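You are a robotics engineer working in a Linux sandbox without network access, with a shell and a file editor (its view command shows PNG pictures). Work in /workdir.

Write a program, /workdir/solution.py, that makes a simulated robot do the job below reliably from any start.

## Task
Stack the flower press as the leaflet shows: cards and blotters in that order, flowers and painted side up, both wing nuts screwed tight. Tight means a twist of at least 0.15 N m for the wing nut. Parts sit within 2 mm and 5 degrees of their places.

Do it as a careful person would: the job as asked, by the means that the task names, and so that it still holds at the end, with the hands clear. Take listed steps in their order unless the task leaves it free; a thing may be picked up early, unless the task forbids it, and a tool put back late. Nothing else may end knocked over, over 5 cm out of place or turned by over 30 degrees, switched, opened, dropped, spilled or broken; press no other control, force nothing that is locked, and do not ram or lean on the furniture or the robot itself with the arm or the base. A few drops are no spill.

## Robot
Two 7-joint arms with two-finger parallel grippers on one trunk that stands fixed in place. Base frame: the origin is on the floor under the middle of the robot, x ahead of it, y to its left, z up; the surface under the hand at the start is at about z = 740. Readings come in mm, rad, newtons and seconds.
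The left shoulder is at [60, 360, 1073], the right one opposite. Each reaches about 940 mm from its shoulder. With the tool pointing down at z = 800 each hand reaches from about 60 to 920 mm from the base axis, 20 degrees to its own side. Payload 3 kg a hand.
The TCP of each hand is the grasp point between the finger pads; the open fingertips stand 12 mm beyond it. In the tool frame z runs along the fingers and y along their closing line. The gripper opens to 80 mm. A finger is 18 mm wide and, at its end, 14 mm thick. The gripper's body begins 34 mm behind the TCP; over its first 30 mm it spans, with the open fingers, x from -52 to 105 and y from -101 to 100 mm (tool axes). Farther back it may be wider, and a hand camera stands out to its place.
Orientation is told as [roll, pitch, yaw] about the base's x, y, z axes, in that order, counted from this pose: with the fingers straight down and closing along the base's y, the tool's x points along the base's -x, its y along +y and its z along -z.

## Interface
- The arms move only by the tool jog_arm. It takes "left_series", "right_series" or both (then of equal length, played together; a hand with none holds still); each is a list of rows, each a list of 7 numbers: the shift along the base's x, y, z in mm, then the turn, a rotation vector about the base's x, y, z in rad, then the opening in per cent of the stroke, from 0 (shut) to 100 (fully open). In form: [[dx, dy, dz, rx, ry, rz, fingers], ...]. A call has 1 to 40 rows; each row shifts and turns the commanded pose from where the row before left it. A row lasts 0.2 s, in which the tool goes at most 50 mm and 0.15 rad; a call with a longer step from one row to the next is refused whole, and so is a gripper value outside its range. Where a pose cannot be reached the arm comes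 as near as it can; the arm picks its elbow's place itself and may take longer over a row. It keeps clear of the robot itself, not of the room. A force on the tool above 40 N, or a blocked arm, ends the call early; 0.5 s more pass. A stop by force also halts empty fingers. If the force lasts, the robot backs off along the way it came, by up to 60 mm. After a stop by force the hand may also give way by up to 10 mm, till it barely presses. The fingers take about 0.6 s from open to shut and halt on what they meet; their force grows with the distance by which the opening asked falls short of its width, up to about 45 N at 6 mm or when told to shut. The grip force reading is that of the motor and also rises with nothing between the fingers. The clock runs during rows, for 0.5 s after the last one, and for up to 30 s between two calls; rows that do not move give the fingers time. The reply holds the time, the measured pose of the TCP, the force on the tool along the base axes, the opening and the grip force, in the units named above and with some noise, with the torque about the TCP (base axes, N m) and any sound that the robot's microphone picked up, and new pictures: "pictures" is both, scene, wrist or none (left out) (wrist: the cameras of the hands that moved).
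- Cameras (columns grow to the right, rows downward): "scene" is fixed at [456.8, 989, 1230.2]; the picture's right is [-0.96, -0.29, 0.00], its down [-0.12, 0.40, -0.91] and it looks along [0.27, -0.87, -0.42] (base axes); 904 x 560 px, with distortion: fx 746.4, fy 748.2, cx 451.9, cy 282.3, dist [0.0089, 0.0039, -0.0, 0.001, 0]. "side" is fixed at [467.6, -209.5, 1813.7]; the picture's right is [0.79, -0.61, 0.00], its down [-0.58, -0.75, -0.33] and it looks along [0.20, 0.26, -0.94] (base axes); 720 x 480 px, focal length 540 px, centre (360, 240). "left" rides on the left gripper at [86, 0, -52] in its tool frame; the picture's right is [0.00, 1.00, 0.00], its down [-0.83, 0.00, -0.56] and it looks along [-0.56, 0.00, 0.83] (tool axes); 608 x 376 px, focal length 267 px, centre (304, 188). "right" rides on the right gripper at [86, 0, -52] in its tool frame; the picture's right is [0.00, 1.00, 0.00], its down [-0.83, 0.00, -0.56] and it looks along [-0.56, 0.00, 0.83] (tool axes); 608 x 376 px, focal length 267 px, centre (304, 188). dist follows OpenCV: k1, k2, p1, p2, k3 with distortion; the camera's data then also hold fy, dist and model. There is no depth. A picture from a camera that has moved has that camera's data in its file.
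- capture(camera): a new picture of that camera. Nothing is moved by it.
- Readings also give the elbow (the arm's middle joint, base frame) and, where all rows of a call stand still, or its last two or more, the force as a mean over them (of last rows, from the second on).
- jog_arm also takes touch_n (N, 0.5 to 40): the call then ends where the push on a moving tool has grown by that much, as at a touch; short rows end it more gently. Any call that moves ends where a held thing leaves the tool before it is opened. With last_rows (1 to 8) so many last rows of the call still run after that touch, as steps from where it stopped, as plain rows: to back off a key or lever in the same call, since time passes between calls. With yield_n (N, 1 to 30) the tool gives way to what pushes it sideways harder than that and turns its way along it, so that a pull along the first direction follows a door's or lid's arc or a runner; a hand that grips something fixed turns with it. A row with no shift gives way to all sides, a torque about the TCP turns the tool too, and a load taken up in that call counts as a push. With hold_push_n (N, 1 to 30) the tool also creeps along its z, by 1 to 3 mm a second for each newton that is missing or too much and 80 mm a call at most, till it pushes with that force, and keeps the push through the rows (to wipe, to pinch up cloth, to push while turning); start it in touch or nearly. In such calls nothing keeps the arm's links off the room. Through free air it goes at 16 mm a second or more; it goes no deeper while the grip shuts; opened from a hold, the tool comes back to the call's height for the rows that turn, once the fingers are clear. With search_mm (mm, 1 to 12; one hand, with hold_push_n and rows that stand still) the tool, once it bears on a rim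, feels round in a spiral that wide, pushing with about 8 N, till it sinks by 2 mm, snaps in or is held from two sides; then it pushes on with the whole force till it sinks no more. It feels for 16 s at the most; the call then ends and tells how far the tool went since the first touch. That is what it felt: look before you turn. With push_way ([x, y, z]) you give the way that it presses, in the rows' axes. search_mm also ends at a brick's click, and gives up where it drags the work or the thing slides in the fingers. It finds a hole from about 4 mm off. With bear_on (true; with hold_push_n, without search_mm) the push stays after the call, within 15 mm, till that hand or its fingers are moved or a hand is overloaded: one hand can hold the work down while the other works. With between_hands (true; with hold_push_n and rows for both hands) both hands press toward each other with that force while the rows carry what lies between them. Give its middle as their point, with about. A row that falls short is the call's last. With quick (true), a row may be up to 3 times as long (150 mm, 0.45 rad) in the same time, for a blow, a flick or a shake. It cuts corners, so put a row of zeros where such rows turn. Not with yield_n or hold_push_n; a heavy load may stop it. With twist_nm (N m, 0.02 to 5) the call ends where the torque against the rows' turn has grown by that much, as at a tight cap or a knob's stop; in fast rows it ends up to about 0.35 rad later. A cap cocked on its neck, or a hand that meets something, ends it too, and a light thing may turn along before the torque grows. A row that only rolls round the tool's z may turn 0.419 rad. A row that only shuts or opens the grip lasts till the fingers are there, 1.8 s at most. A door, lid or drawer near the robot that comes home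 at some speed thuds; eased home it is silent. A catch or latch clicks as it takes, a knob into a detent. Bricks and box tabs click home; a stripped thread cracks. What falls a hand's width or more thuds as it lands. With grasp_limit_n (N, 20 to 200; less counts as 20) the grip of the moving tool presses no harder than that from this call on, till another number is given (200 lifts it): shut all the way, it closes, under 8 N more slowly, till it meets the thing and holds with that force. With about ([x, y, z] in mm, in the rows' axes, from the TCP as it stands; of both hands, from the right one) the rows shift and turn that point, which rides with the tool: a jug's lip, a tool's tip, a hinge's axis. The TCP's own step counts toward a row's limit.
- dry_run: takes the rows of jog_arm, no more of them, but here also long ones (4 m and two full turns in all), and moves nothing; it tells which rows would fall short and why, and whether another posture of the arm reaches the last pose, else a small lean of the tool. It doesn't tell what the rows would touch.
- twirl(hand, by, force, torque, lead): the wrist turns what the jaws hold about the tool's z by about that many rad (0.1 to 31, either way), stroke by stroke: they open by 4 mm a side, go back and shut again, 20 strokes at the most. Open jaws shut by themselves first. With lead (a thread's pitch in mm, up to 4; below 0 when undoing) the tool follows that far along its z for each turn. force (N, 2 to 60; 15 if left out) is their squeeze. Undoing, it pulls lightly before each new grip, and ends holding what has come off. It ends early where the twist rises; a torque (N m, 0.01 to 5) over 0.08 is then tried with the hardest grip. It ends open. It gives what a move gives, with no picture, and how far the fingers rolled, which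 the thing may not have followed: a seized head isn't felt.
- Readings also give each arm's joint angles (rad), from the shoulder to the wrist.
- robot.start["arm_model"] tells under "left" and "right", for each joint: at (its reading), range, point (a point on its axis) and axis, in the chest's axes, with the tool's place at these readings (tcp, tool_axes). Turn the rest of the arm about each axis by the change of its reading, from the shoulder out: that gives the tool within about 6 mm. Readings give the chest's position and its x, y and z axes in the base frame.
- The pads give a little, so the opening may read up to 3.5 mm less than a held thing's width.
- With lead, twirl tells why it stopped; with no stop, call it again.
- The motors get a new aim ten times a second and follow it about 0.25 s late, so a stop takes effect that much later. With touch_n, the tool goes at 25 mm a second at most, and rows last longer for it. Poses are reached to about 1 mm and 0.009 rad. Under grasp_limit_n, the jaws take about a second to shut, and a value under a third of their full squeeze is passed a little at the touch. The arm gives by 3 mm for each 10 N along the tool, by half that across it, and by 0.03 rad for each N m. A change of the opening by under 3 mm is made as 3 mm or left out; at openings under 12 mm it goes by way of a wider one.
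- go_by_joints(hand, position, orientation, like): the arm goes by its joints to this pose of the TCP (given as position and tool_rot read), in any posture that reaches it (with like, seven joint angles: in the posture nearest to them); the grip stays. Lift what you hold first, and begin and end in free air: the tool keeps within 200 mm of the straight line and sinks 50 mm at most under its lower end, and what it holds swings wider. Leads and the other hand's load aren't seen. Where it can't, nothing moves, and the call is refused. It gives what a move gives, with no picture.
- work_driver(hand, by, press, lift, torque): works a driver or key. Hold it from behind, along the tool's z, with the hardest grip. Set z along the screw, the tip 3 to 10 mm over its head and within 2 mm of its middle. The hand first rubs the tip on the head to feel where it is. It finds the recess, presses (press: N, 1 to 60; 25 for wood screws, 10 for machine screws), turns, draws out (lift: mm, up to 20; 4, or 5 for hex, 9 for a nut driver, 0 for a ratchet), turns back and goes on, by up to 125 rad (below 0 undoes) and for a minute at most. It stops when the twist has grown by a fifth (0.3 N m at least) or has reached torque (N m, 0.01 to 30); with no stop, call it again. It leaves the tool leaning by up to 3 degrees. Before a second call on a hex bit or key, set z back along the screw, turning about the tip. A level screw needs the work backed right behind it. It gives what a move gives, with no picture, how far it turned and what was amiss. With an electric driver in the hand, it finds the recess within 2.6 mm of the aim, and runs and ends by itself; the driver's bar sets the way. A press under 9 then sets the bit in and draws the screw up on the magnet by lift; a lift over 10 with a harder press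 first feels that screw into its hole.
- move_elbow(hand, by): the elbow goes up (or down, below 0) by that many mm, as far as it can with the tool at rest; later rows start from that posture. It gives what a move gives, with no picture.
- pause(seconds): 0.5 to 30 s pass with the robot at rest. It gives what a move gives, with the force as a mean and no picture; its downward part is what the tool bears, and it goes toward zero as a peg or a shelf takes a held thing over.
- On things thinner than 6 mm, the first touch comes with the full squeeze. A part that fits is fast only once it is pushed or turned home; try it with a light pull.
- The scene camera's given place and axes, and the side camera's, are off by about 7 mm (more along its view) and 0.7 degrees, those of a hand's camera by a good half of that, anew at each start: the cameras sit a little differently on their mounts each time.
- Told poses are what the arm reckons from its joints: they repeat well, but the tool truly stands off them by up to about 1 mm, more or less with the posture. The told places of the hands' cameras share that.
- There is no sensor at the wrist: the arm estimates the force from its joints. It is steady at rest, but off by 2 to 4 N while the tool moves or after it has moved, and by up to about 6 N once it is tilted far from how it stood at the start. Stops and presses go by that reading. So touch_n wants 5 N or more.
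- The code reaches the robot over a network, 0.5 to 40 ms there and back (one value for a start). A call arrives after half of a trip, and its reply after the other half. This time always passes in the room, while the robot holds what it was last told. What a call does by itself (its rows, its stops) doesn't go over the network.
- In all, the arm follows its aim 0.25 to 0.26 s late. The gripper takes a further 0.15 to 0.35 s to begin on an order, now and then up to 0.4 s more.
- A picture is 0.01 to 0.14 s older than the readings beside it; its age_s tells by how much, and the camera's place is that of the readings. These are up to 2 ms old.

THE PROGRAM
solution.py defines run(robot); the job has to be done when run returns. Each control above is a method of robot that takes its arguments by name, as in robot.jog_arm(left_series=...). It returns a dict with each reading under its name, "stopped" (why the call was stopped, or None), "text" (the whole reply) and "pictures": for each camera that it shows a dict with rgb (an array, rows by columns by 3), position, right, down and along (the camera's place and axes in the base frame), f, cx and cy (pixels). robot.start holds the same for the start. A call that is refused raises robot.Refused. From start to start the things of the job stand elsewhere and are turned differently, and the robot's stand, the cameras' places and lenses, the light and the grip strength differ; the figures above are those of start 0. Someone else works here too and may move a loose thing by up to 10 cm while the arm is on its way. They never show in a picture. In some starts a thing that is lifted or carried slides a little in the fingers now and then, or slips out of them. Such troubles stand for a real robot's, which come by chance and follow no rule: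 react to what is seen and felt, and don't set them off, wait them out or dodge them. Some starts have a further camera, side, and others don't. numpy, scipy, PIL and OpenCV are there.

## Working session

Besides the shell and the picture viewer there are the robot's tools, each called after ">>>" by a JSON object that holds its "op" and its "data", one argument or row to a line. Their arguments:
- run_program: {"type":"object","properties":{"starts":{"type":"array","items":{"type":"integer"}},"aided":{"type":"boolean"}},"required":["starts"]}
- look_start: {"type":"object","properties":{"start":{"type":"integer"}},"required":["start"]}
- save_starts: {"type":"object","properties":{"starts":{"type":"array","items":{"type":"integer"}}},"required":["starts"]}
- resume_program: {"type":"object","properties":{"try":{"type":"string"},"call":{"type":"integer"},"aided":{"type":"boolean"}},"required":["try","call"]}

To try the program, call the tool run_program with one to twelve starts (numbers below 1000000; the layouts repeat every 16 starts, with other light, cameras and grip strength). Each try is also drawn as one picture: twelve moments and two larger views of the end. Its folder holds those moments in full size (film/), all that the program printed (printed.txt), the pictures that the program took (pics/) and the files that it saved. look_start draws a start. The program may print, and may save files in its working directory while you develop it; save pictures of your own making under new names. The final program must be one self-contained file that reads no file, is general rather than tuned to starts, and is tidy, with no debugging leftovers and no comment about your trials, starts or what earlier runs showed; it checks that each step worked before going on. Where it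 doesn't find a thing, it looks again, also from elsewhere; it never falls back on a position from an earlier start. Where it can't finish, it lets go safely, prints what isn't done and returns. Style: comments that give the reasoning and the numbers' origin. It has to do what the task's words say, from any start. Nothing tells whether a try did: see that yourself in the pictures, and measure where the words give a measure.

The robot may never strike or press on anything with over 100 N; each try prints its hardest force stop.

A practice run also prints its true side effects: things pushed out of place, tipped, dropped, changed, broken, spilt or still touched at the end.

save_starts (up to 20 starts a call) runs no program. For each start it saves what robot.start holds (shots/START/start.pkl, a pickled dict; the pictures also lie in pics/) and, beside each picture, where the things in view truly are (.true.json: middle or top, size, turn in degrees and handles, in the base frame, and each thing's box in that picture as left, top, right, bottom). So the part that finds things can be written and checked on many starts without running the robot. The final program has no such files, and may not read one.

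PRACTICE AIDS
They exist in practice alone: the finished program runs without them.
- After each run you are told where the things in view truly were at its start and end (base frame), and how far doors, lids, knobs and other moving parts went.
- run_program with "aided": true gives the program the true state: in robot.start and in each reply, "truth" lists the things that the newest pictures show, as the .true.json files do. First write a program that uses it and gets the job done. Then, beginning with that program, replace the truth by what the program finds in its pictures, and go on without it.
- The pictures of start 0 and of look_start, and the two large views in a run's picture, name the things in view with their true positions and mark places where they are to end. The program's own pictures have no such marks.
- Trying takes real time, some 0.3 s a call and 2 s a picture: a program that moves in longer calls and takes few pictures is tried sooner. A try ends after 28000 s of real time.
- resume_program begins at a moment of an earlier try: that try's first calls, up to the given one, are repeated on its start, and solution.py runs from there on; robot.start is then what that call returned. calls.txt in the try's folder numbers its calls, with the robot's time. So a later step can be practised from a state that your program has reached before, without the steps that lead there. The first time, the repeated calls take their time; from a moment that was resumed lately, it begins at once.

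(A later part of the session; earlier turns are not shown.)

View /tmp/sc0.png

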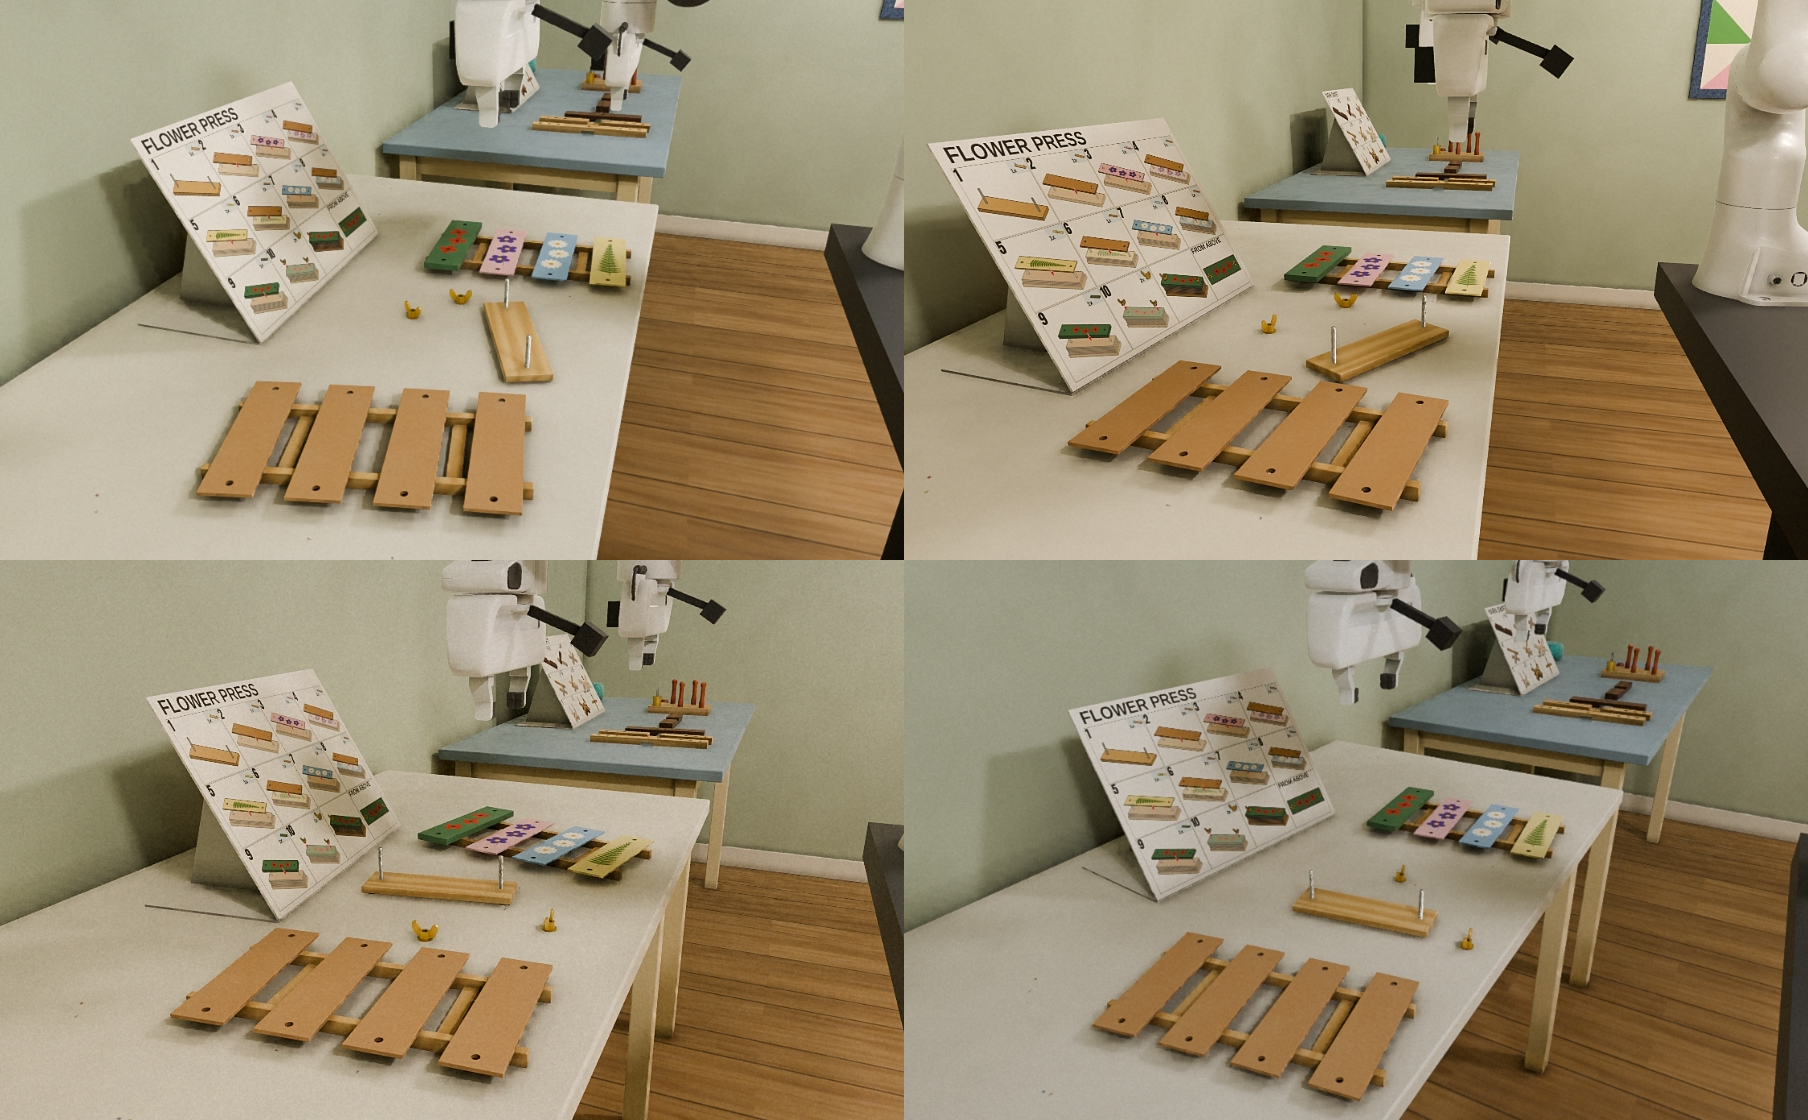

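View /tmp/sc1.png

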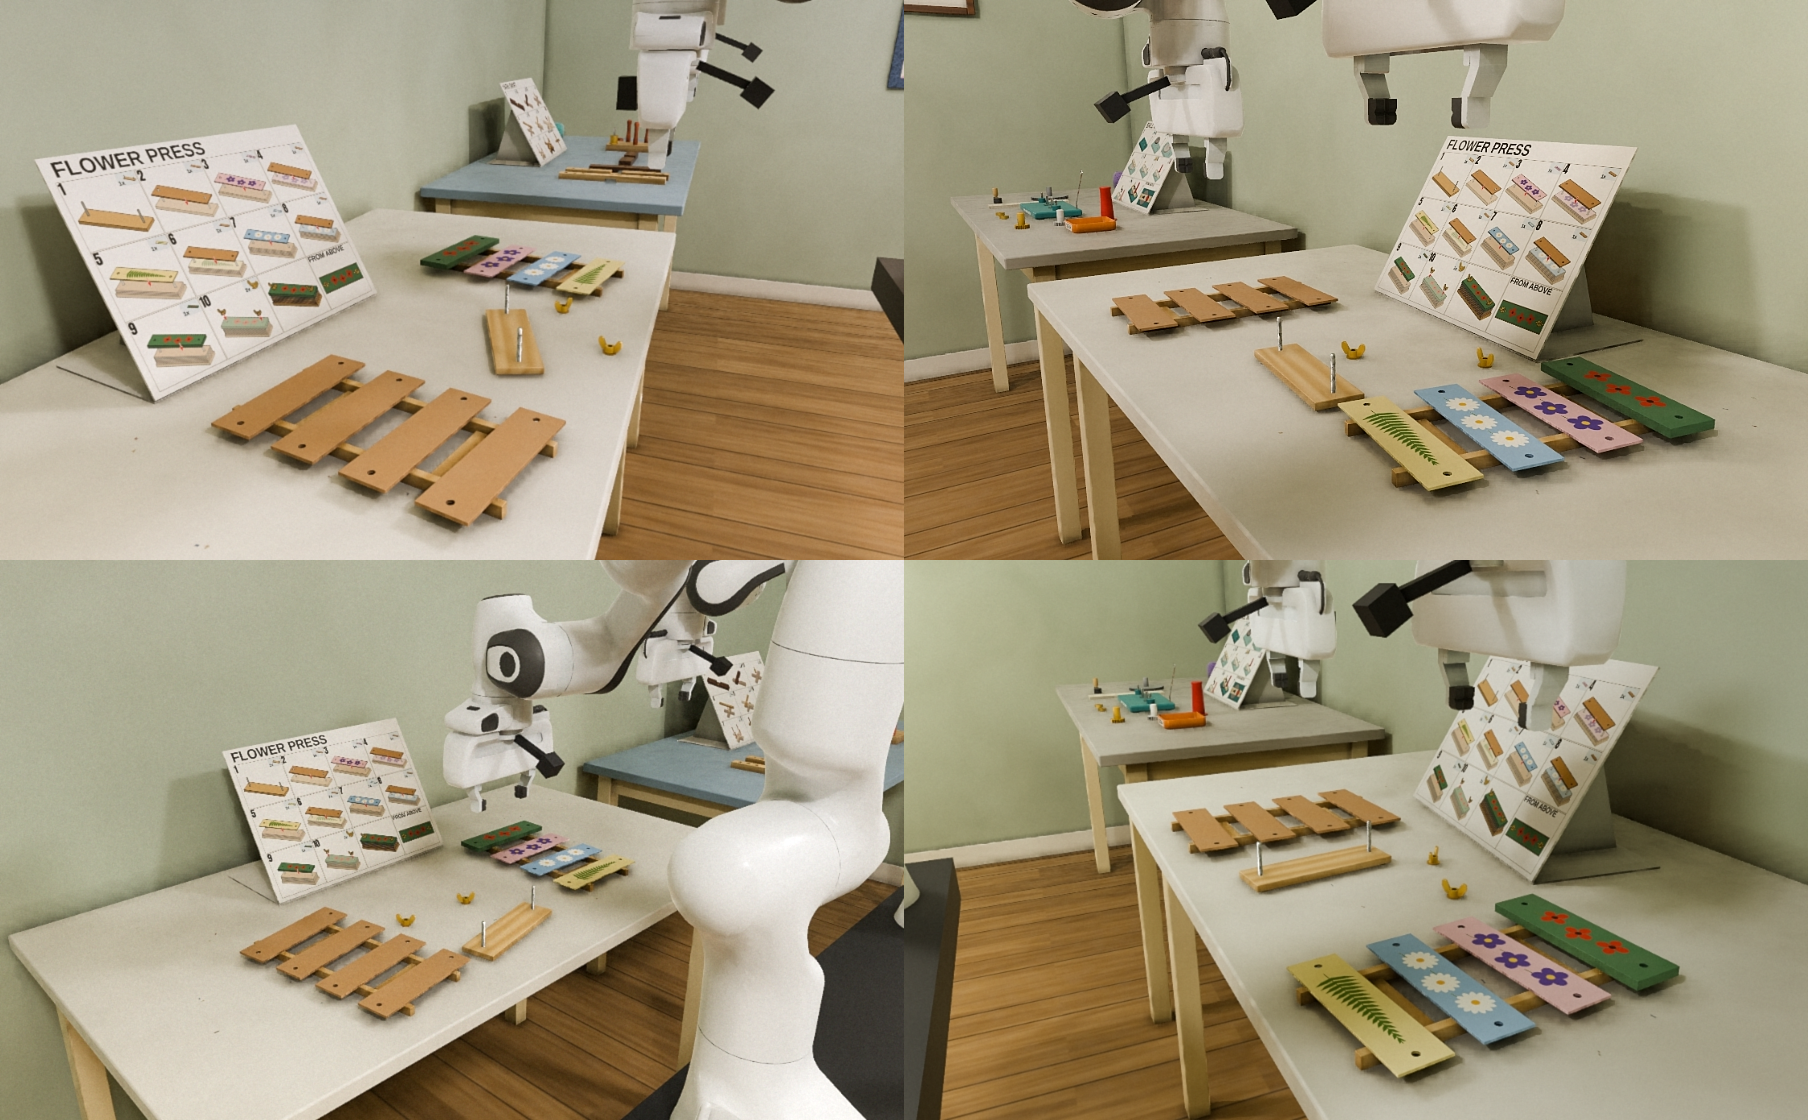

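View /tmp/sc2.png

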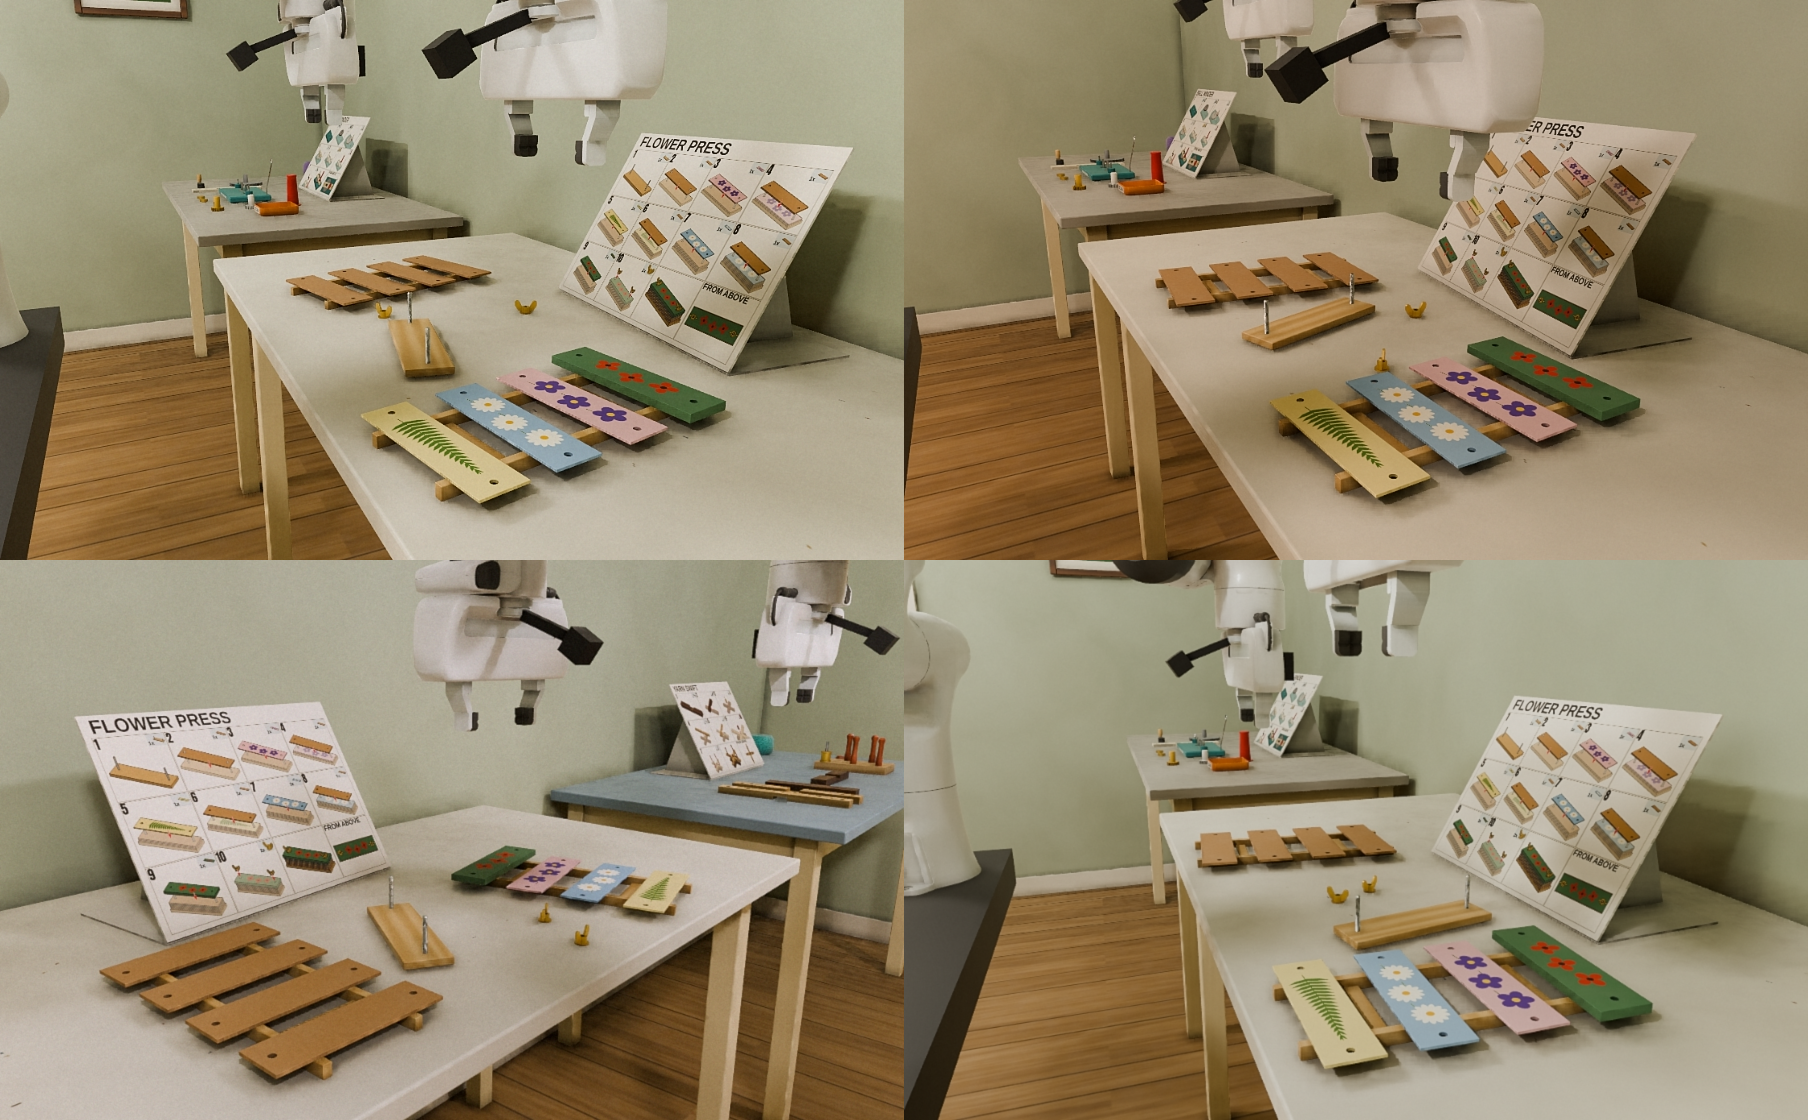

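View /tmp/sc3.png

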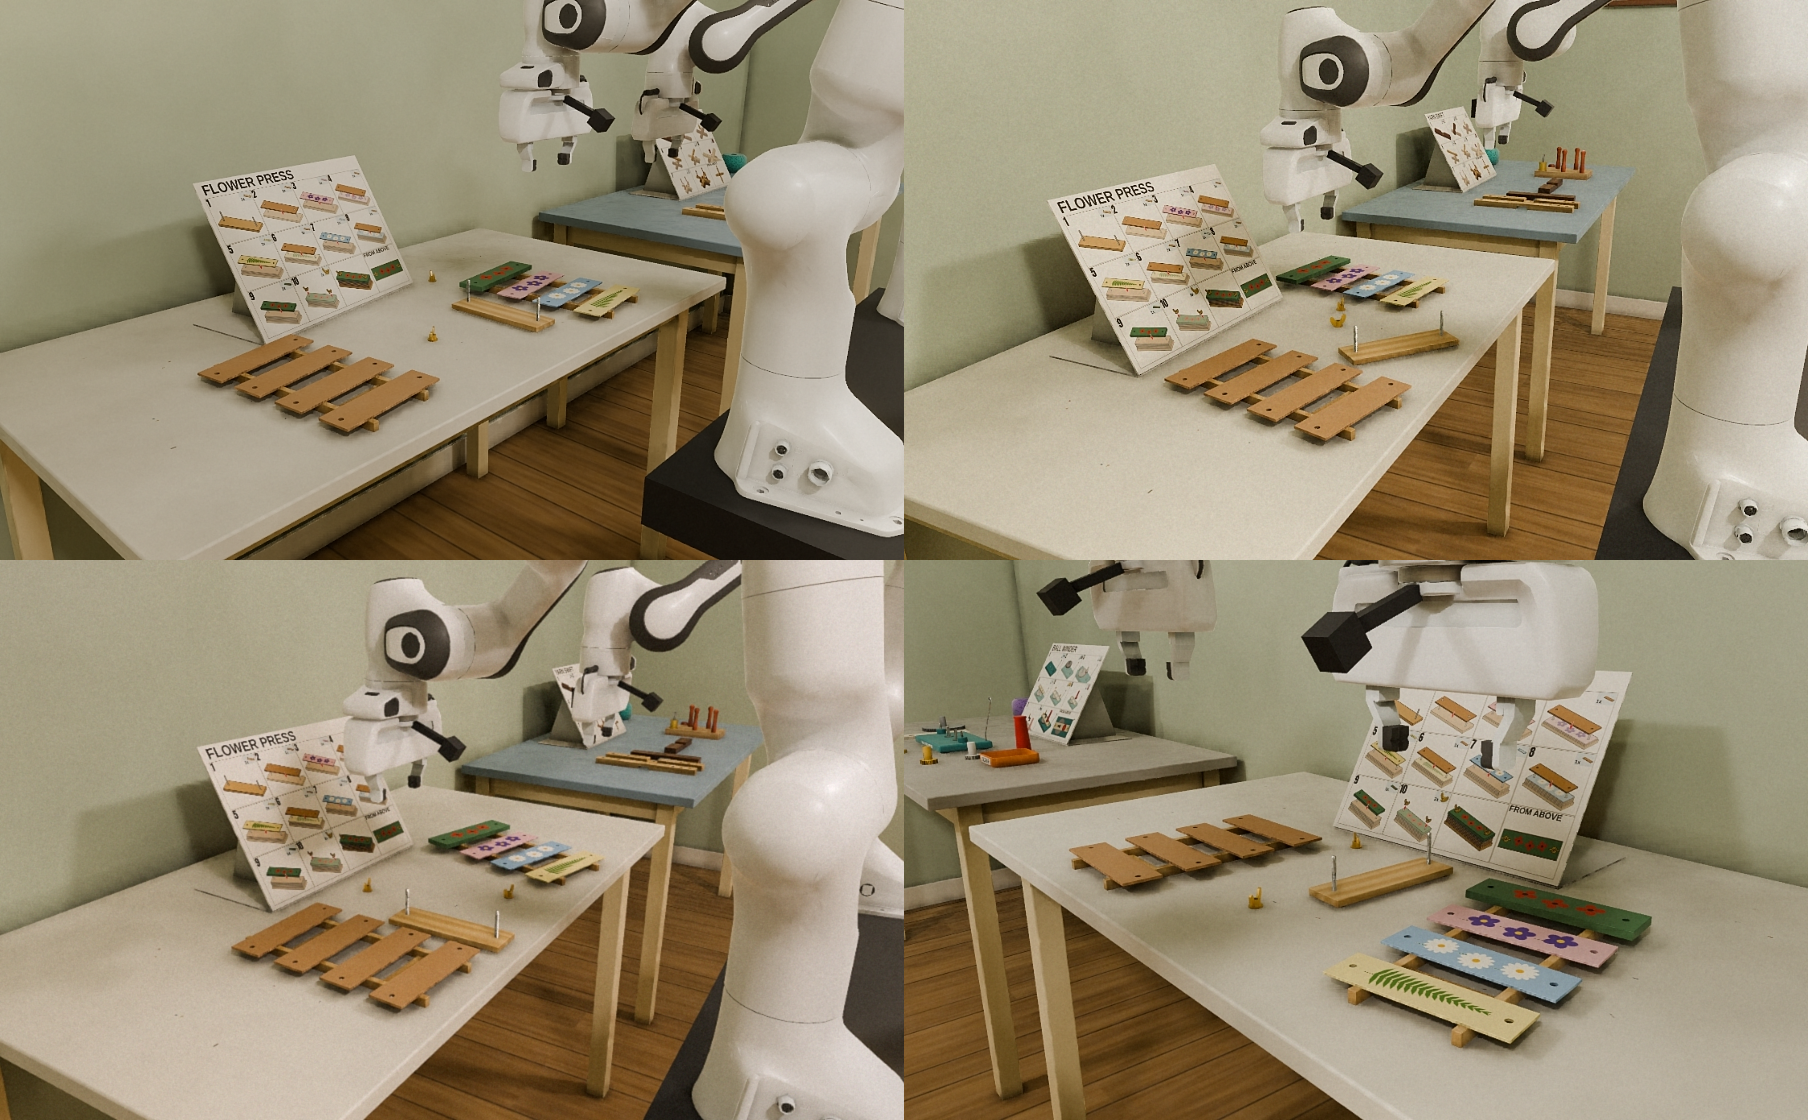

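```bash
cd /workdir; python3 -c "
import cv2,numpy as np
im=cv2.imread('shots/4/pics/000_scene.png')
src=np.float32([[35,159],[299,125],[376,292],[157,401]])
H=cv2.getPerspectiveTransform(src,np.float32([[0,0],[1260,0],[1260,960],[0,960]]))
cv2.imwrite('/tmp/a.png',cv2.warpPerspective(im,H,(1260,960),flags=cv2.INTER_CUBIC))
ims=[cv2.imread(f'shots/{s}/pics/000_left.png') for s in range(9)]
cv2.imwrite('/tmp/b.png',np.vstack([np.hstack(ims[3*i:3*i+3]) for i in range(3)]))
"
```

```text
(no output)
```

View /tmp/a.png

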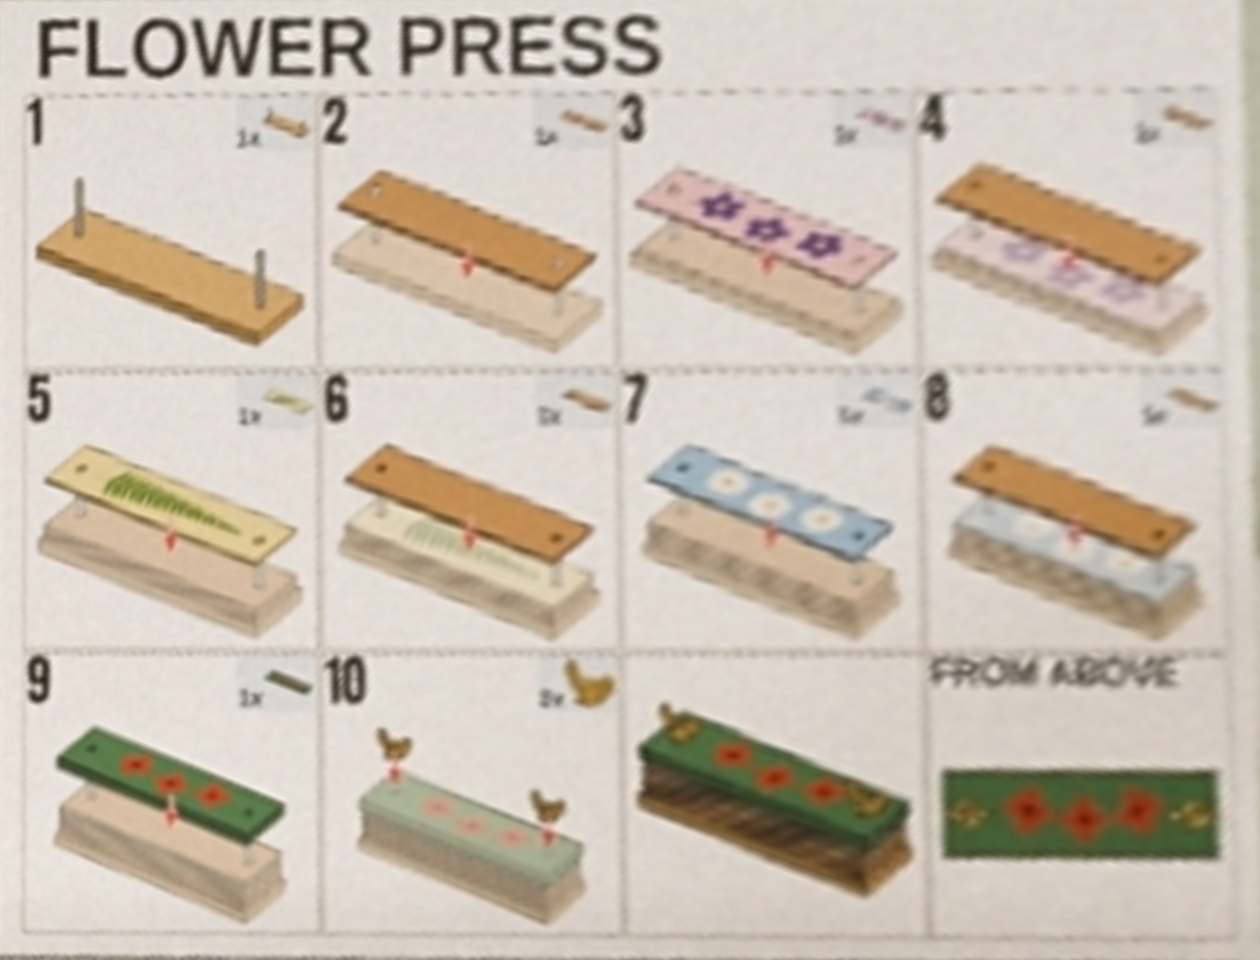

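View /tmp/b.png

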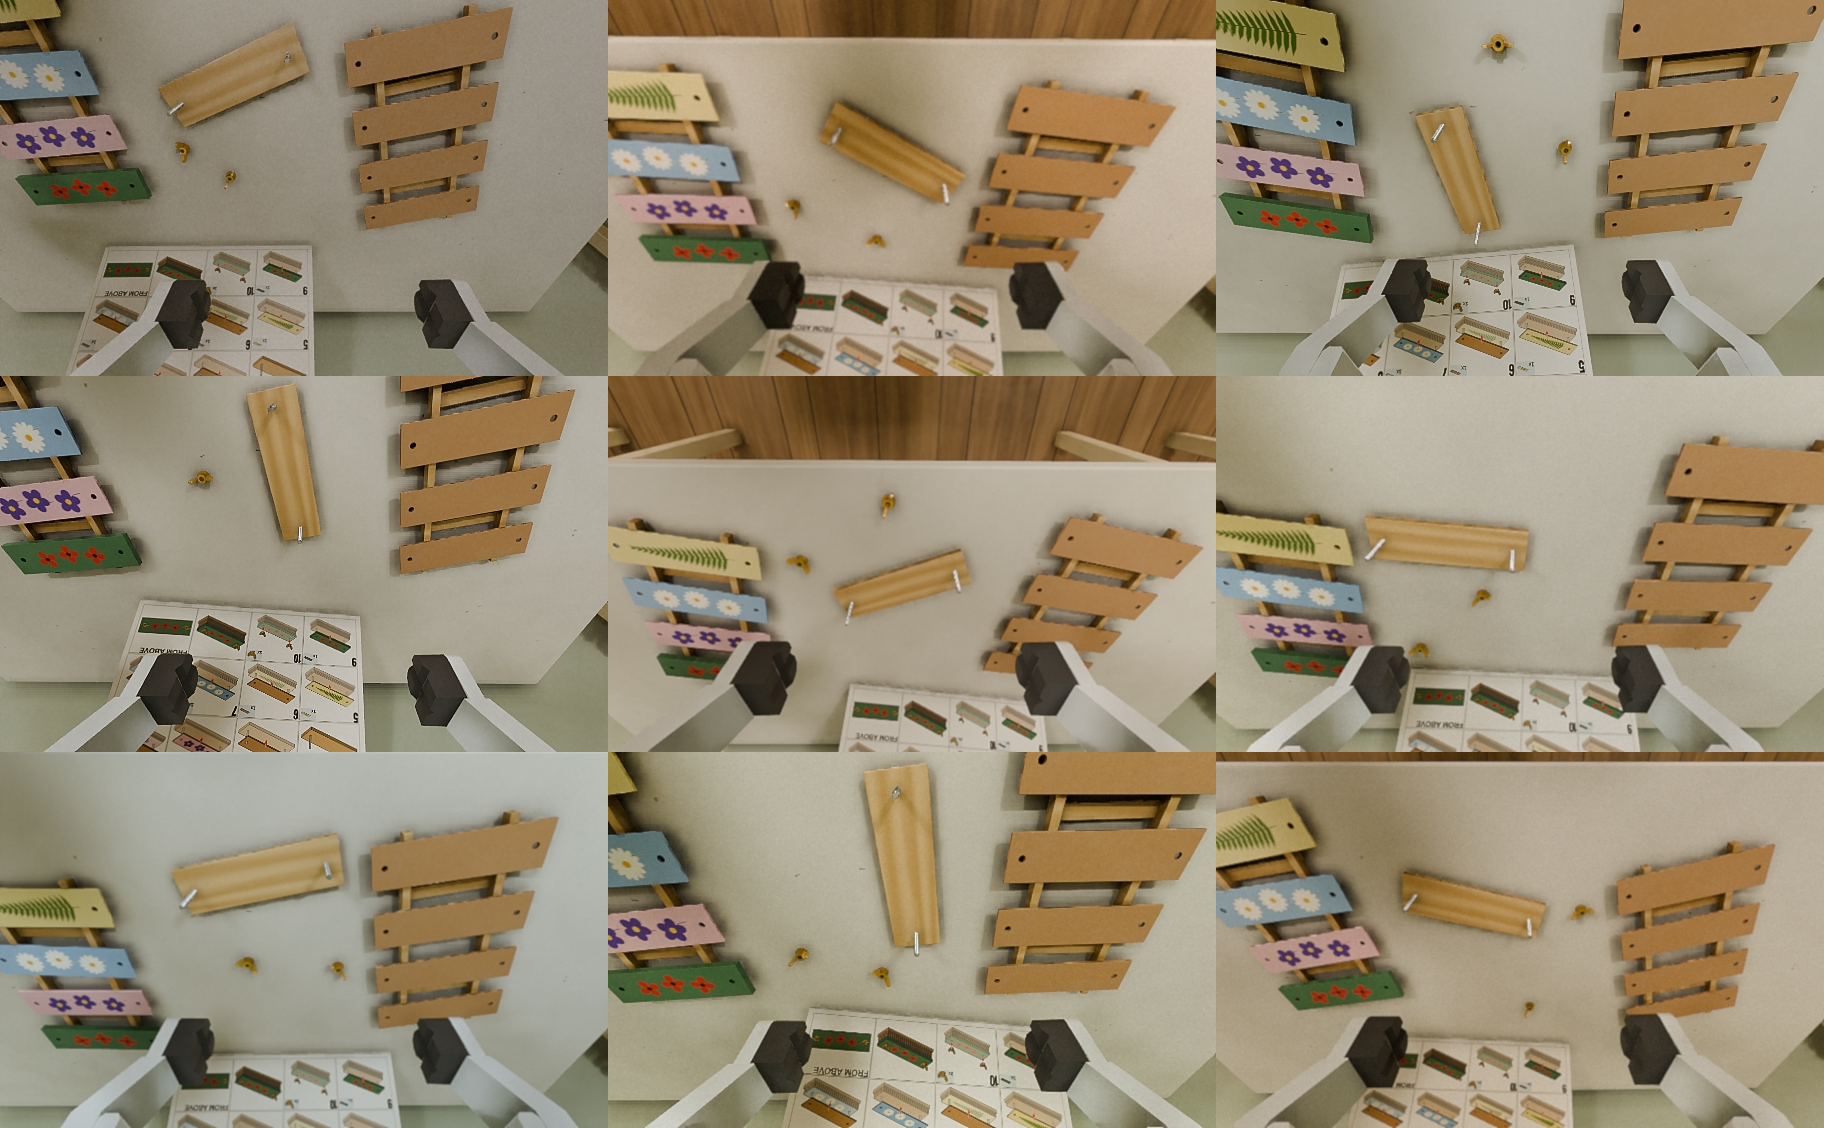

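>>> {"op": "save_starts", "data": {
  "starts": [16,17,18,19,20,21,22,23,24,25,26,27,28,29,30,31,1004,2005,50012,777777]
}}

```text
shots/16: start.pkl, pics/000_scene.true.json, pics/000_right.true.json, pics/000_left.true.json, pics/000_side.true.json
shots/17: start.pkl, pics/000_scene.true.json, pics/000_right.true.json, pics/000_left.true.json, pics/000_side.true.json
shots/18: start.pkl, pics/000_scene.true.json, pics/000_right.true.json, pics/000_left.true.json, pics/000_side.true.json
shots/19: start.pkl, pics/000_scene.true.json, pics/000_right.true.json, pics/000_left.true.json, pics/000_side.true.json
shots/20: start.pkl, pics/000_scene.true.json, pics/000_right.true.json, pics/000_left.true.json, pics/000_side.true.json
shots/21: start.pkl, pics/000_scene.true.json, pics/000_right.true.json, pics/000_left.true.json, pics/000_side.true.json
shots/22: start.pkl, pics/000_scene.true.json, pics/000_right.true.json, pics/000_left.true.json, pics/000_side.true.json
shots/23: start.pkl, pics/000_scene.true.json, pics/000_right.true.json, pics/000_left.true.json, pics/000_side.true.json
shots/24: start.pkl, pics/000_scene.true.json, pics/000_right.true.json, pics/000_left.true.json, pics/000_side.true.json
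shots/25: start.pkl, pics/000_scene.true.json, pics/000_right.true.json, pics/000_left.true.json, pics/000_side.true.json
shots/26: start.pkl, pics/000_scene.true.json, pics/000_right.true.json, pics/000_left.true.json, pics/000_side.true.json
shots/27: start.pkl, pics/000_scene.true.json, pics/000_right.true.json, pics/000_left.true.json, pics/000_side.true.json
shots/28: start.pkl, pics/000_scene.true.json, pics/000_right.true.json, pics/000_left.true.json, pics/000_side.true.json
shots/29: start.pkl, pics/000_scene.true.json, pics/000_right.true.json, pics/000_left.true.json, pics/000_side.true.json
shots/30: start.pkl, pics/000_scene.true.json, pics/000_right.true.json, pics/000_left.true.json, pics/000_side.true.json
shots/31: start.pkl, pics/000_scene.true.json, pics/000_right.true.json, pics/000_left.true.json, pics/000_side.true.json
shots/1004: start.pkl, pics/000_scene.true.json, pics/000_right.true.json, pics/000_left.true.json, pics/000_side.true.json
shots/2005: start.pkl, pics/000_scene.true.json, pics/000_right.true.json, pics/000_left.true.json, pics/000_side.true.json
shots/50012: start.pkl, pics/000_scene.true.json, pics/000_right.true.json, pics/000_left.true.json, pics/000_side.true.json
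shots/777777: start.pkl, pics/000_scene.true.json, pics/000_right.true.json, pics/000_left.true.json, pics/000_side.true.json
```

```bash
cd /workdir; mkdir -p dev; cat > dev/base.py <<'E'
import numpy as np, json, pickle, math
from scipy.spatial.transform import Rotation as Rot
R0=np.diag([-1.,1.,-1.])
def Rz(a): return Rot.from_rotvec([0,0,a]).as_matrix()
class Bot:
    def __init__(s,robot):
        s.r=robot; s.last=robot.start; s.grip={'left':100.,'right':100.}; s.log=[]
        s.cmd={h:s.pose(h) for h in('left','right')}
    def pose(s,h):
        return np.array(s.last[h+'_position'],float), Rot.from_euler('xyz',s.last[h+'_tool_rot']).as_matrix()
    def show(s,h,tag=''):
        l=s.last
        print(tag,'t=%.1f'%l['time_s'],h,l[h+'_position'],l[h+'_tool_rot'],'F',l[h+'_contact_force'],'T',l[h+'_wrist_torque'],'w',l[h+'_grip_width'],'g',l[h+'_grasp_force'],'stop',l['stopped'])
    def move(s,h,p,R=None,grip=None,step=40,rstep=0.14,tail=0,**kw):
        p0,Rc=s.cmd[h]
        if R is None: R=Rc
        if grip is not None: s.grip[h]=grip
        d=np.array(p,float)-p0; w=Rot.from_matrix(R@Rc.T).as_rotvec()
        n=max(1,int(np.ceil(max(np.linalg.norm(d)/step,np.linalg.norm(w)/rstep))))
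        rows=[[*(d/n),*(w/n),s.grip[h]]]*n+[[0]*6+[s.grip[h]]]*tail
        rows=[[float(x) for x in r] for r in rows]
        while rows:
            s.last=s.r.jog_arm(**{h+'_series':rows[:40]},**kw); rows=rows[40:]
            if s.last['stopped']: break
        s.cmd[h]=(np.array(p,float),R) if not s.last['stopped'] else s.pose(h)
        return s.last
    def snap(s,c,tag=''):
        r=s.r.capture(camera=c)
        s.log.append((tag,c,r,{k:v for k,v in s.last.items() if k!='pictures'}))
        return r
    def save(s): pickle.dump(s.log,open('log.pkl','wb'))
def things(r,name): return [t for t in (r['truth']['things'] if isinstance(r['truth'],dict) else r['truth']) if t['name']==name]
E
cat > dev/e1.py <<'E'
def run(robot):
    b=Bot(robot)
    print(robot.start['truth'])
    st=robot.start
    base=things(st,'press base')[0]; card=sorted(things(st,'press card'),key=lambda t:t['centre'][0])[0]
    nut=things(st,'wing nut')[0]
    h='left'
    by=np.radians(base['yaw']); bc=np.array(base['centre'])
    b.move(h,[bc[0],bc[1],900],Rz(by)); b.show(h); print(b.last['text']); r=b.snap(h,'base'); print(r['text'], r.keys())
    b.move(h,[bc[0],bc[1],820],Rz(by)); b.show(h); b.snap(h,'base')
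    u=np.array([np.cos(by),np.sin(by),0]); v=np.array([-u[1],u[0],0])
    b.move(h,np.array([bc[0],bc[1],820])-80*u,Rz(by)); b.show(h); b.snap(h,'base')
    b.move(h,[nut['centre'][0],nut['centre'][1],830],Rz(0)); b.show(h); b.snap(h,'nut')
    b.move(h,[nut['centre'][0],nut['centre'][1],770],Rz(0)); b.show(h); b.snap(h,'nut')
    b.move(h,[nut['centre'][0],nut['centre'][1],770],Rz(-1.4)); b.show(h); b.snap(h,'nut')
    b.move(h,[nut['centre'][0],nut['centre'][1],850]); 
    cy=np.radians(card['yaw']); cc=np.array(card['centre'])
    b.move(h,[cc[0],cc[1],850],Rz(cy),grip=85); b.show(h); b.snap(h,'card')
    b.move(h,[cc[0],cc[1],790]); b.show(h); b.snap(h,'card')
    b.move(h,[cc[0],cc[1],762],step=10); b.show(h)
    b.move(h,[cc[0],cc[1],762],grip=0,grasp_limit_n=20,tail=2); b.show(h); print(b.last['text']); b.snap(h,'held')
    b.move(h,[cc[0],cc[1],830],step=15); b.show(h); r=b.snap(h,'held'); print(things(r,'press card'))
    b.move(h,[bc[0],bc[1],830],Rz(by)); b.show(h); r=b.snap(h,'held'); print(things(r,'press card'))
    b.move(h,[bc[0],bc[1],810]); b.show(h); r=b.snap(h,'held'); print(things(r,'press card'))
    b.move(h,[bc[0],bc[1],785],step=2,touch_n=6); b.show(h); r=b.snap(h,'held'); print(things(r,'press card')); print(b.last['text'])
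    b.snap('scene')
    b.move(h,b.cmd[h][0],grip=85,tail=3); b.show(h)
    b.move(h,b.cmd[h][0]+[0,0,80]); b.snap(h)
    b.save()
E
cat dev/base.py dev/e1.py > solution.py
```

```text
(no output)
```

```bash
cd /workdir; python3 - <<'E'
import json,pickle,glob
for s in [0,16,4,20,5,21,2005,12,28,1004,50012,1,17,777777]:
    d=pickle.load(open(f'shots/{s}/start.pkl','rb'))
    t=json.load(open(f'shots/{s}/pics/000_scene.true.json'))['things']
    print(s,list(d['pictures']),d['left_position'],d['pictures']['scene']['position'],d['pictures']['scene']['f'],d['pictures']['left']['f'],d['pictures']['right']['f'],[(x['centre'],x['yaw']) for x in t if x['name'] in('press base','top board')])
for s in range(32):
    for f in glob.glob(f'shots/{s}/pics/*.true.json'):
        l=[x for x in json.load(open(f))['things'] if x['name'] not in ('press base','top board','press card','wing nut','drying rest') and 'blotter' not in x['name']]
        if l: print(s,f[-16:],[(x['name'],x['centre'],x['yaw']) for x in l])
E
```

```text
0 ['scene', 'right', 'left', 'side'] [638.9, 231.7, 1076.3] [ 456.8  989.  1230.2] 746.4 266.6 266.6 [([632.0, 134.0, 768.0], -67.0), ([799.0, -134.0, 759.0], -86.0)]
16 ['scene', 'right', 'left', 'side'] [513.5, 190.3, 1038.5] [ 479.  1034.3 1101.8] 746.4 266.6 266.6 [([632.0, 134.0, 768.0], -67.0), ([799.0, -133.0, 759.0], -86.0)]
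4 ['scene', 'right', 'left', 'side'] [530.1, 143.5, 1010.5] [ 472.6  977.2 1118.6] 697.1 266.6 266.6 [([703.0, 131.0, 768.0], -69.0), ([896.0, -207.0, 759.0], -101.0)]
20 ['scene', 'right', 'left', 'side'] [610.5, 156.1, 1021.2] [ 271.4  804.  1272.7] 731.1 266.6 266.6 [([703.0, 131.0, 768.0], -69.0), ([896.0, -207.0, 759.0], -101.0)]
5 ['scene', 'right', 'left', 'side'] [539.7, 228.8, 994.0] [ 229.9 -616.9 1062.3] 746.4 266.6 266.6 [([627.0, 141.0, 768.0], 84.0), ([868.0, -123.0, 759.0], -100.0)]
21 ['scene', 'right', 'left', 'side'] [601.5, 193.3, 1016.2] [ 171.4 -661.7 1065.6] 746.4 266.6 266.6 [([628.0, 141.0, 768.0], 84.0), ([868.0, -123.0, 759.0], -100.0)]
2005 ['scene', 'right', 'left', 'side'] [613.6, 208.3, 1046.5] [ 114.2  846.5 1237.2] 725.7 266.6 266.6 [([628.0, 141.0, 768.0], 84.0), ([868.0, -123.0, 759.0], -100.0)]
12 ['scene', 'right', 'left', 'side'] [490.4, 250.2, 1056.1] [-201.7 1219.  1222.3] 746.4 266.6 266.6 [([637.0, 174.0, 768.0], -178.0), ([775.0, 20.0, 759.0], -84.0)]
28 ['scene', 'right', 'left', 'side'] [520.5, 235.2, 978.5] [ -15.5 -858.6 1261. ] 746.4 266.6 266.6 [([637.0, 174.0, 768.0], -178.0), ([775.0, 20.0, 759.0], -84.0)]
1004 ['scene', 'right', 'left', 'side'] [495.0, 290.2, 1047.4] [  -4.9  900.2 1249.7] 727.1 266.6 266.6 [([637.0, 174.0, 768.0], -178.0), ([775.0, 20.0, 759.0], -84.0)]
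50012 ['scene', 'right', 'left', 'side'] [562.9, 369.2, 1069.9] [ 110.7 -551.7 1138. ] 746.4 266.6 266.6 [([637.0, 174.0, 768.0], -178.0), ([775.0, 20.0, 759.0], -84.0)]
1 ['scene', 'right', 'left', 'side'] [481.8, 56.3, 1022.1] [ 415.4  846.5 1090.4] 702.0 266.6 266.6 [([572.0, 36.0, 768.0], 58.0), ([745.0, -288.0, 759.0], -93.0)]
17 ['scene', 'right', 'left', 'side'] [571.4, 123.5, 998.2] [ 140.8 -689.8 1263.1] 639.5 266.6 266.6 [([572.0, 36.0, 768.0], 58.0), ([745.0, -288.0, 759.0], -93.0)]
777777 ['scene', 'right', 'left', 'side'] [653.3, 118.2, 1010.8] [ 174.5  738.9 1159.8] 715.3 266.6 266.6 [([572.0, 37.0, 768.0], 58.0), ([745.0, -288.0, 759.0], -93.0)]
2 0_side.true.json [('leaflet', [965.0, 73.0, 873.0], -83.0)]
2 _scene.true.json [('leaflet', [965.0, 73.0, 873.0], -83.0)]
2 _right.true.json [('leaflet', [965.0, 73.0, 873.0], -83.0)]
2 0_left.true.json [('leaflet', [965.0, 73.0, 873.0], -83.0)]
7 0_side.true.json [('leaflet', [959.0, 254.0, 873.0], -98.0)]
7 _scene.true.json [('leaflet', [959.0, 254.0, 873.0], -98.0)]
7 _right.true.json [('leaflet', [959.0, 254.0, 873.0], -98.0)]
7 0_left.true.json [('leaflet', [959.0, 254.0, 873.0], -98.0)]
13 0_side.true.json [('leaflet', [960.0, 137.0, 873.0], -90.0)]
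13 _scene.true.json [('leaflet', [960.0, 137.0, 873.0], -90.0)]
13 _right.true.json [('leaflet', [960.0, 137.0, 873.0], -90.0)]
13 0_left.true.json [('leaflet', [960.0, 137.0, 873.0], -90.0)]
14 0_side.true.json [('leaflet', [942.0, 54.0, 873.0], -91.0)]
14 _scene.true.json [('leaflet', [942.0, 54.0, 873.0], -91.0)]
14 _right.true.json [('leaflet', [942.0, 54.0, 873.0], -91.0)]
14 0_left.true.json [('leaflet', [942.0, 54.0, 873.0], -91.0)]
17 0_side.true.json [('leaflet', [946.0, 13.0, 873.0], -97.0)]
17 _scene.true.json [('leaflet', [946.0, 13.0, 873.0], -97.0)]
17 _right.true.json [('leaflet', [946.0, 13.0, 873.0], -97.0)]
17 0_left.true.json [('leaflet', [946.0, 13.0, 873.0], -97.0)]
21 0_side.true.json [('leaflet', [1011.0, 230.0, 873.0], -94.0)]
21 _scene.true.json [('leaflet', [1011.0, 230.0, 873.0], -94.0)]
21 _right.true.json [('leaflet', [1011.0, 230.0, 873.0], -94.0)]
21 0_left.true.json [('leaflet', [1011.0, 230.0, 873.0], -94.0)]
26 0_side.true.json [('leaflet', [1028.0, 94.0, 873.0], -83.0)]
26 _scene.true.json [('leaflet', [1028.0, 94.0, 873.0], -83.0)]
26 _right.true.json [('leaflet', [1028.0, 94.0, 873.0], -83.0)]
26 0_left.true.json [('leaflet', [1028.0, 94.0, 873.0], -83.0)]
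29 0_side.true.json [('leaflet', [960.0, 136.0, 873.0], -90.0)]
29 _scene.true.json [('leaflet', [960.0, 136.0, 873.0], -90.0)]
29 _right.true.json [('leaflet', [960.0, 136.0, 873.0], -90.0)]
29 0_left.true.json [('leaflet', [960.0, 136.0, 873.0], -90.0)]
30 0_side.true.json [('leaflet', [942.0, 54.0, 873.0], -91.0)]
30 _scene.true.json [('leaflet', [942.0, 54.0, 873.0], -91.0)]
30 _right.true.json [('leaflet', [942.0, 54.0, 873.0], -91.0)]
30 0_left.true.json [('leaflet', [942.0, 54.0, 873.0], -91.0)]
```

>>> {"op": "run_program", "data": {
  "starts": [0],
  "aided": true
}}

```text
start 0: the program ran to its end; ended at 28 s after 32 calls; force stops 0; side effects: none; picture: runs/003_start0/film.png
truly, at the start (base frame, mm): press base middle [632.0, 134.0, 768.0], turned -67.0 degrees; press card middle [595.0, 379.0, 756.0], turned -79.0 degrees; pansy blotter middle [713.0, -140.0, 755.0], turned -84.0 degrees; press card middle [679.0, 398.0, 756.0], turned -78.0 degrees; fern blotter middle [541.0, -152.0, 755.0], turned -85.0 degrees; press card middle [763.0, 416.0, 756.0], turned -77.0 degrees; daisy blotter middle [627.0, -146.0, 755.0], turned -87.0 degrees; press card middle [847.0, 435.0, 756.0], turned -76.0 degrees; top board middle [799.0, -134.0, 759.0], turned -86.0 degrees; wing nut middle [737.0, 39.0, 750.0], turned 9.0 degrees; wing nut middle [788.0, 105.0, 750.0], turned -30.0 degrees; drying rest middle [670.0, -143.0, 747.0], turned -86.0 degrees; drying rest middle [721.0, 407.0, 747.0], turned -77.0 degrees
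truly, at the end (base frame, mm): press base middle [632.0, 134.0, 768.0], turned -67.0 degrees; press card middle [631.0, 134.0, 754.0], turned -67.0 degrees; pansy blotter middle [713.0, -140.0, 755.0], turned -84.0 degrees; press card middle [679.0, 398.0, 756.0], turned -78.0 degrees; fern blotter middle [541.0, -152.0, 755.0], turned -85.0 degrees; press card middle [763.0, 416.0, 756.0], turned -77.0 degrees; daisy blotter middle [627.0, -146.0, 755.0], turned -87.0 degrees; press card middle [847.0, 435.0, 756.0], turned -76.0 degrees; top board middle [799.0, -134.0, 759.0], turned -86.0 degrees; wing nut middle [737.0, 39.0, 750.0], turned 9.0 degrees; wing nut middle [788.0, 105.0, 750.0], turned -30.0 degrees; drying rest middle [670.0, -143.0, 747.0], turned -86.0 degrees; drying rest middle [721.0, 407.0, 747.0], turned -77.0 degrees; leaflet middle [1050.0, 37.0, 873.0], turned -89.0 degrees
.0], 'size': [194.0, 54.0, 4.0], 'yaw': -77.0, 'tilt': 0, 'foot_top_z': [754.0, 758.0]}, {'name': 'press card', 'centre': [847.0, 435.0, 756.0], 'size': [194.0, 54.0, 4.0], 'yaw': -76.0, 'tilt': 0, 'foot_top_z': [754.0, 758.0]}]
 t=22.2 left [631.6, 133.8, 810.3] [0.005, -0.002, -1.171] F [-0.1, -2.1, 1.9] T [0.13, -0.2, 0.02] w 53.4 g 17.8 stop None
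[{'name': 'press card', 'centre': [632.0, 134.0, 805.0], 'size': [194.0, 54.0, 4.0], 'yaw': -67.0, 'tilt': 0, 'foot_top_z': [802.0, 807.0]}, {'name': 'press card', 'centre': [679.0, 398.0, 756.0], 'size': [194.0, 54.0, 4.0], 'yaw': -78.0, 'tilt': 0, 'foot_top_z': [754.0, 758.0]}, {'name': 'press card', 'centre': [763.0, 416.0, 756.0], 'size': [194.0, 54.0, 4.0], 'yaw': -77.0, 'tilt': 0, 'foot_top_z': [754.0, 758.0]}, {'name': 'press card', 'centre': [847.0, 435.0, 756.0], 'size': [194.0, 54.0, 4.0], 'yaw': -76.0, 'tilt': 0, 'foot_top_z': [754.0, 758.0]}]
 t=25.3 left [631.3, 133.5, 785.4] [0.003, 0.0, -1.171] F [-1.2, -1.0, 2.2] T [0.09, -0.16, 0.04] w 53.4 g 17.3 stop None
[{'name': 'press card', 'centre': [632.0, 134.0, 780.0], 'size': [194.0, 54.0, 4.0], 'yaw': -67.0, 'tilt': 0, 'foot_top_z': [778.0, 782.0]}, {'name': 'press card', 'centre': [679.0, 398.0, 756.0], 'size': [194.0, 54.0, 4.0], 'yaw': -78.0, 'tilt': 0, 'foot_top_z': [754.0, 758.0]}, {'name': 'press card', 'centre': [763.0, 416.0, 756.0], 'size': [194.0, 54.0, 4.0], 'yaw': -77.0, 'tilt': 0, 'foot_top_z': [754.0, 758.0]}, {'name': 'press card', 'centre': [847.0, 435.0, 756.0], 'size': [194.0, 54.0, 4.0], 'yaw': -76.0, 'tilt': 0, 'foot_top_z': [754.0, 758.0]}]
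time_s: 25.3
left_position: [631.3, 133.5, 785.4]
left_tool_rot: [0.003, 0.0, -1.171]
left_contact_force: [-1.2, -1.0, 2.2]
left_wrist_torque: [0.09, -0.16, 0.04]
left_grip_width: 53.4
left_grasp_force: 17.3
left_joint angles: [0.161, 0.656, 0.213, 1.946, -0.251, 0.562, -0.627]
left_elbow: [310.9, 301.9, 1273.9]
right_position: [565.2, -334.3, 982.3]
right_tool_rot: [0.0, 0.0, 0.0]
right_contact_force: [0.4, -0.4, -1.6]
right_wrist_torque: [-0.19, -0.01, 0.01]
right_grip_width: 80.0
right_grasp_force: 0.1
right_joint angles: [0.04, -0.009, 0.01, 2.325, 0.0, 0.824, 0.051]
right_elbow: [139.9, -356.0, 1389.9]
left joints allow a turn about the tool's z of: [3.491, -3.491]
chest position: [-0.0, 0.1, 1073.0]
chest axes: [[1.0, 0.0, 0.0], [0.0, 1.0, 0.0], [0.0, 0.0, 1.0]]
 t=27.1 left [631.3, 133.5, 785.2] [-0.005, 0.002, -1.172] F [-1.3, -1.4, 2.3] T [0.09, -0.08, 0.06] w 68.3 g 0.0 stop None
```

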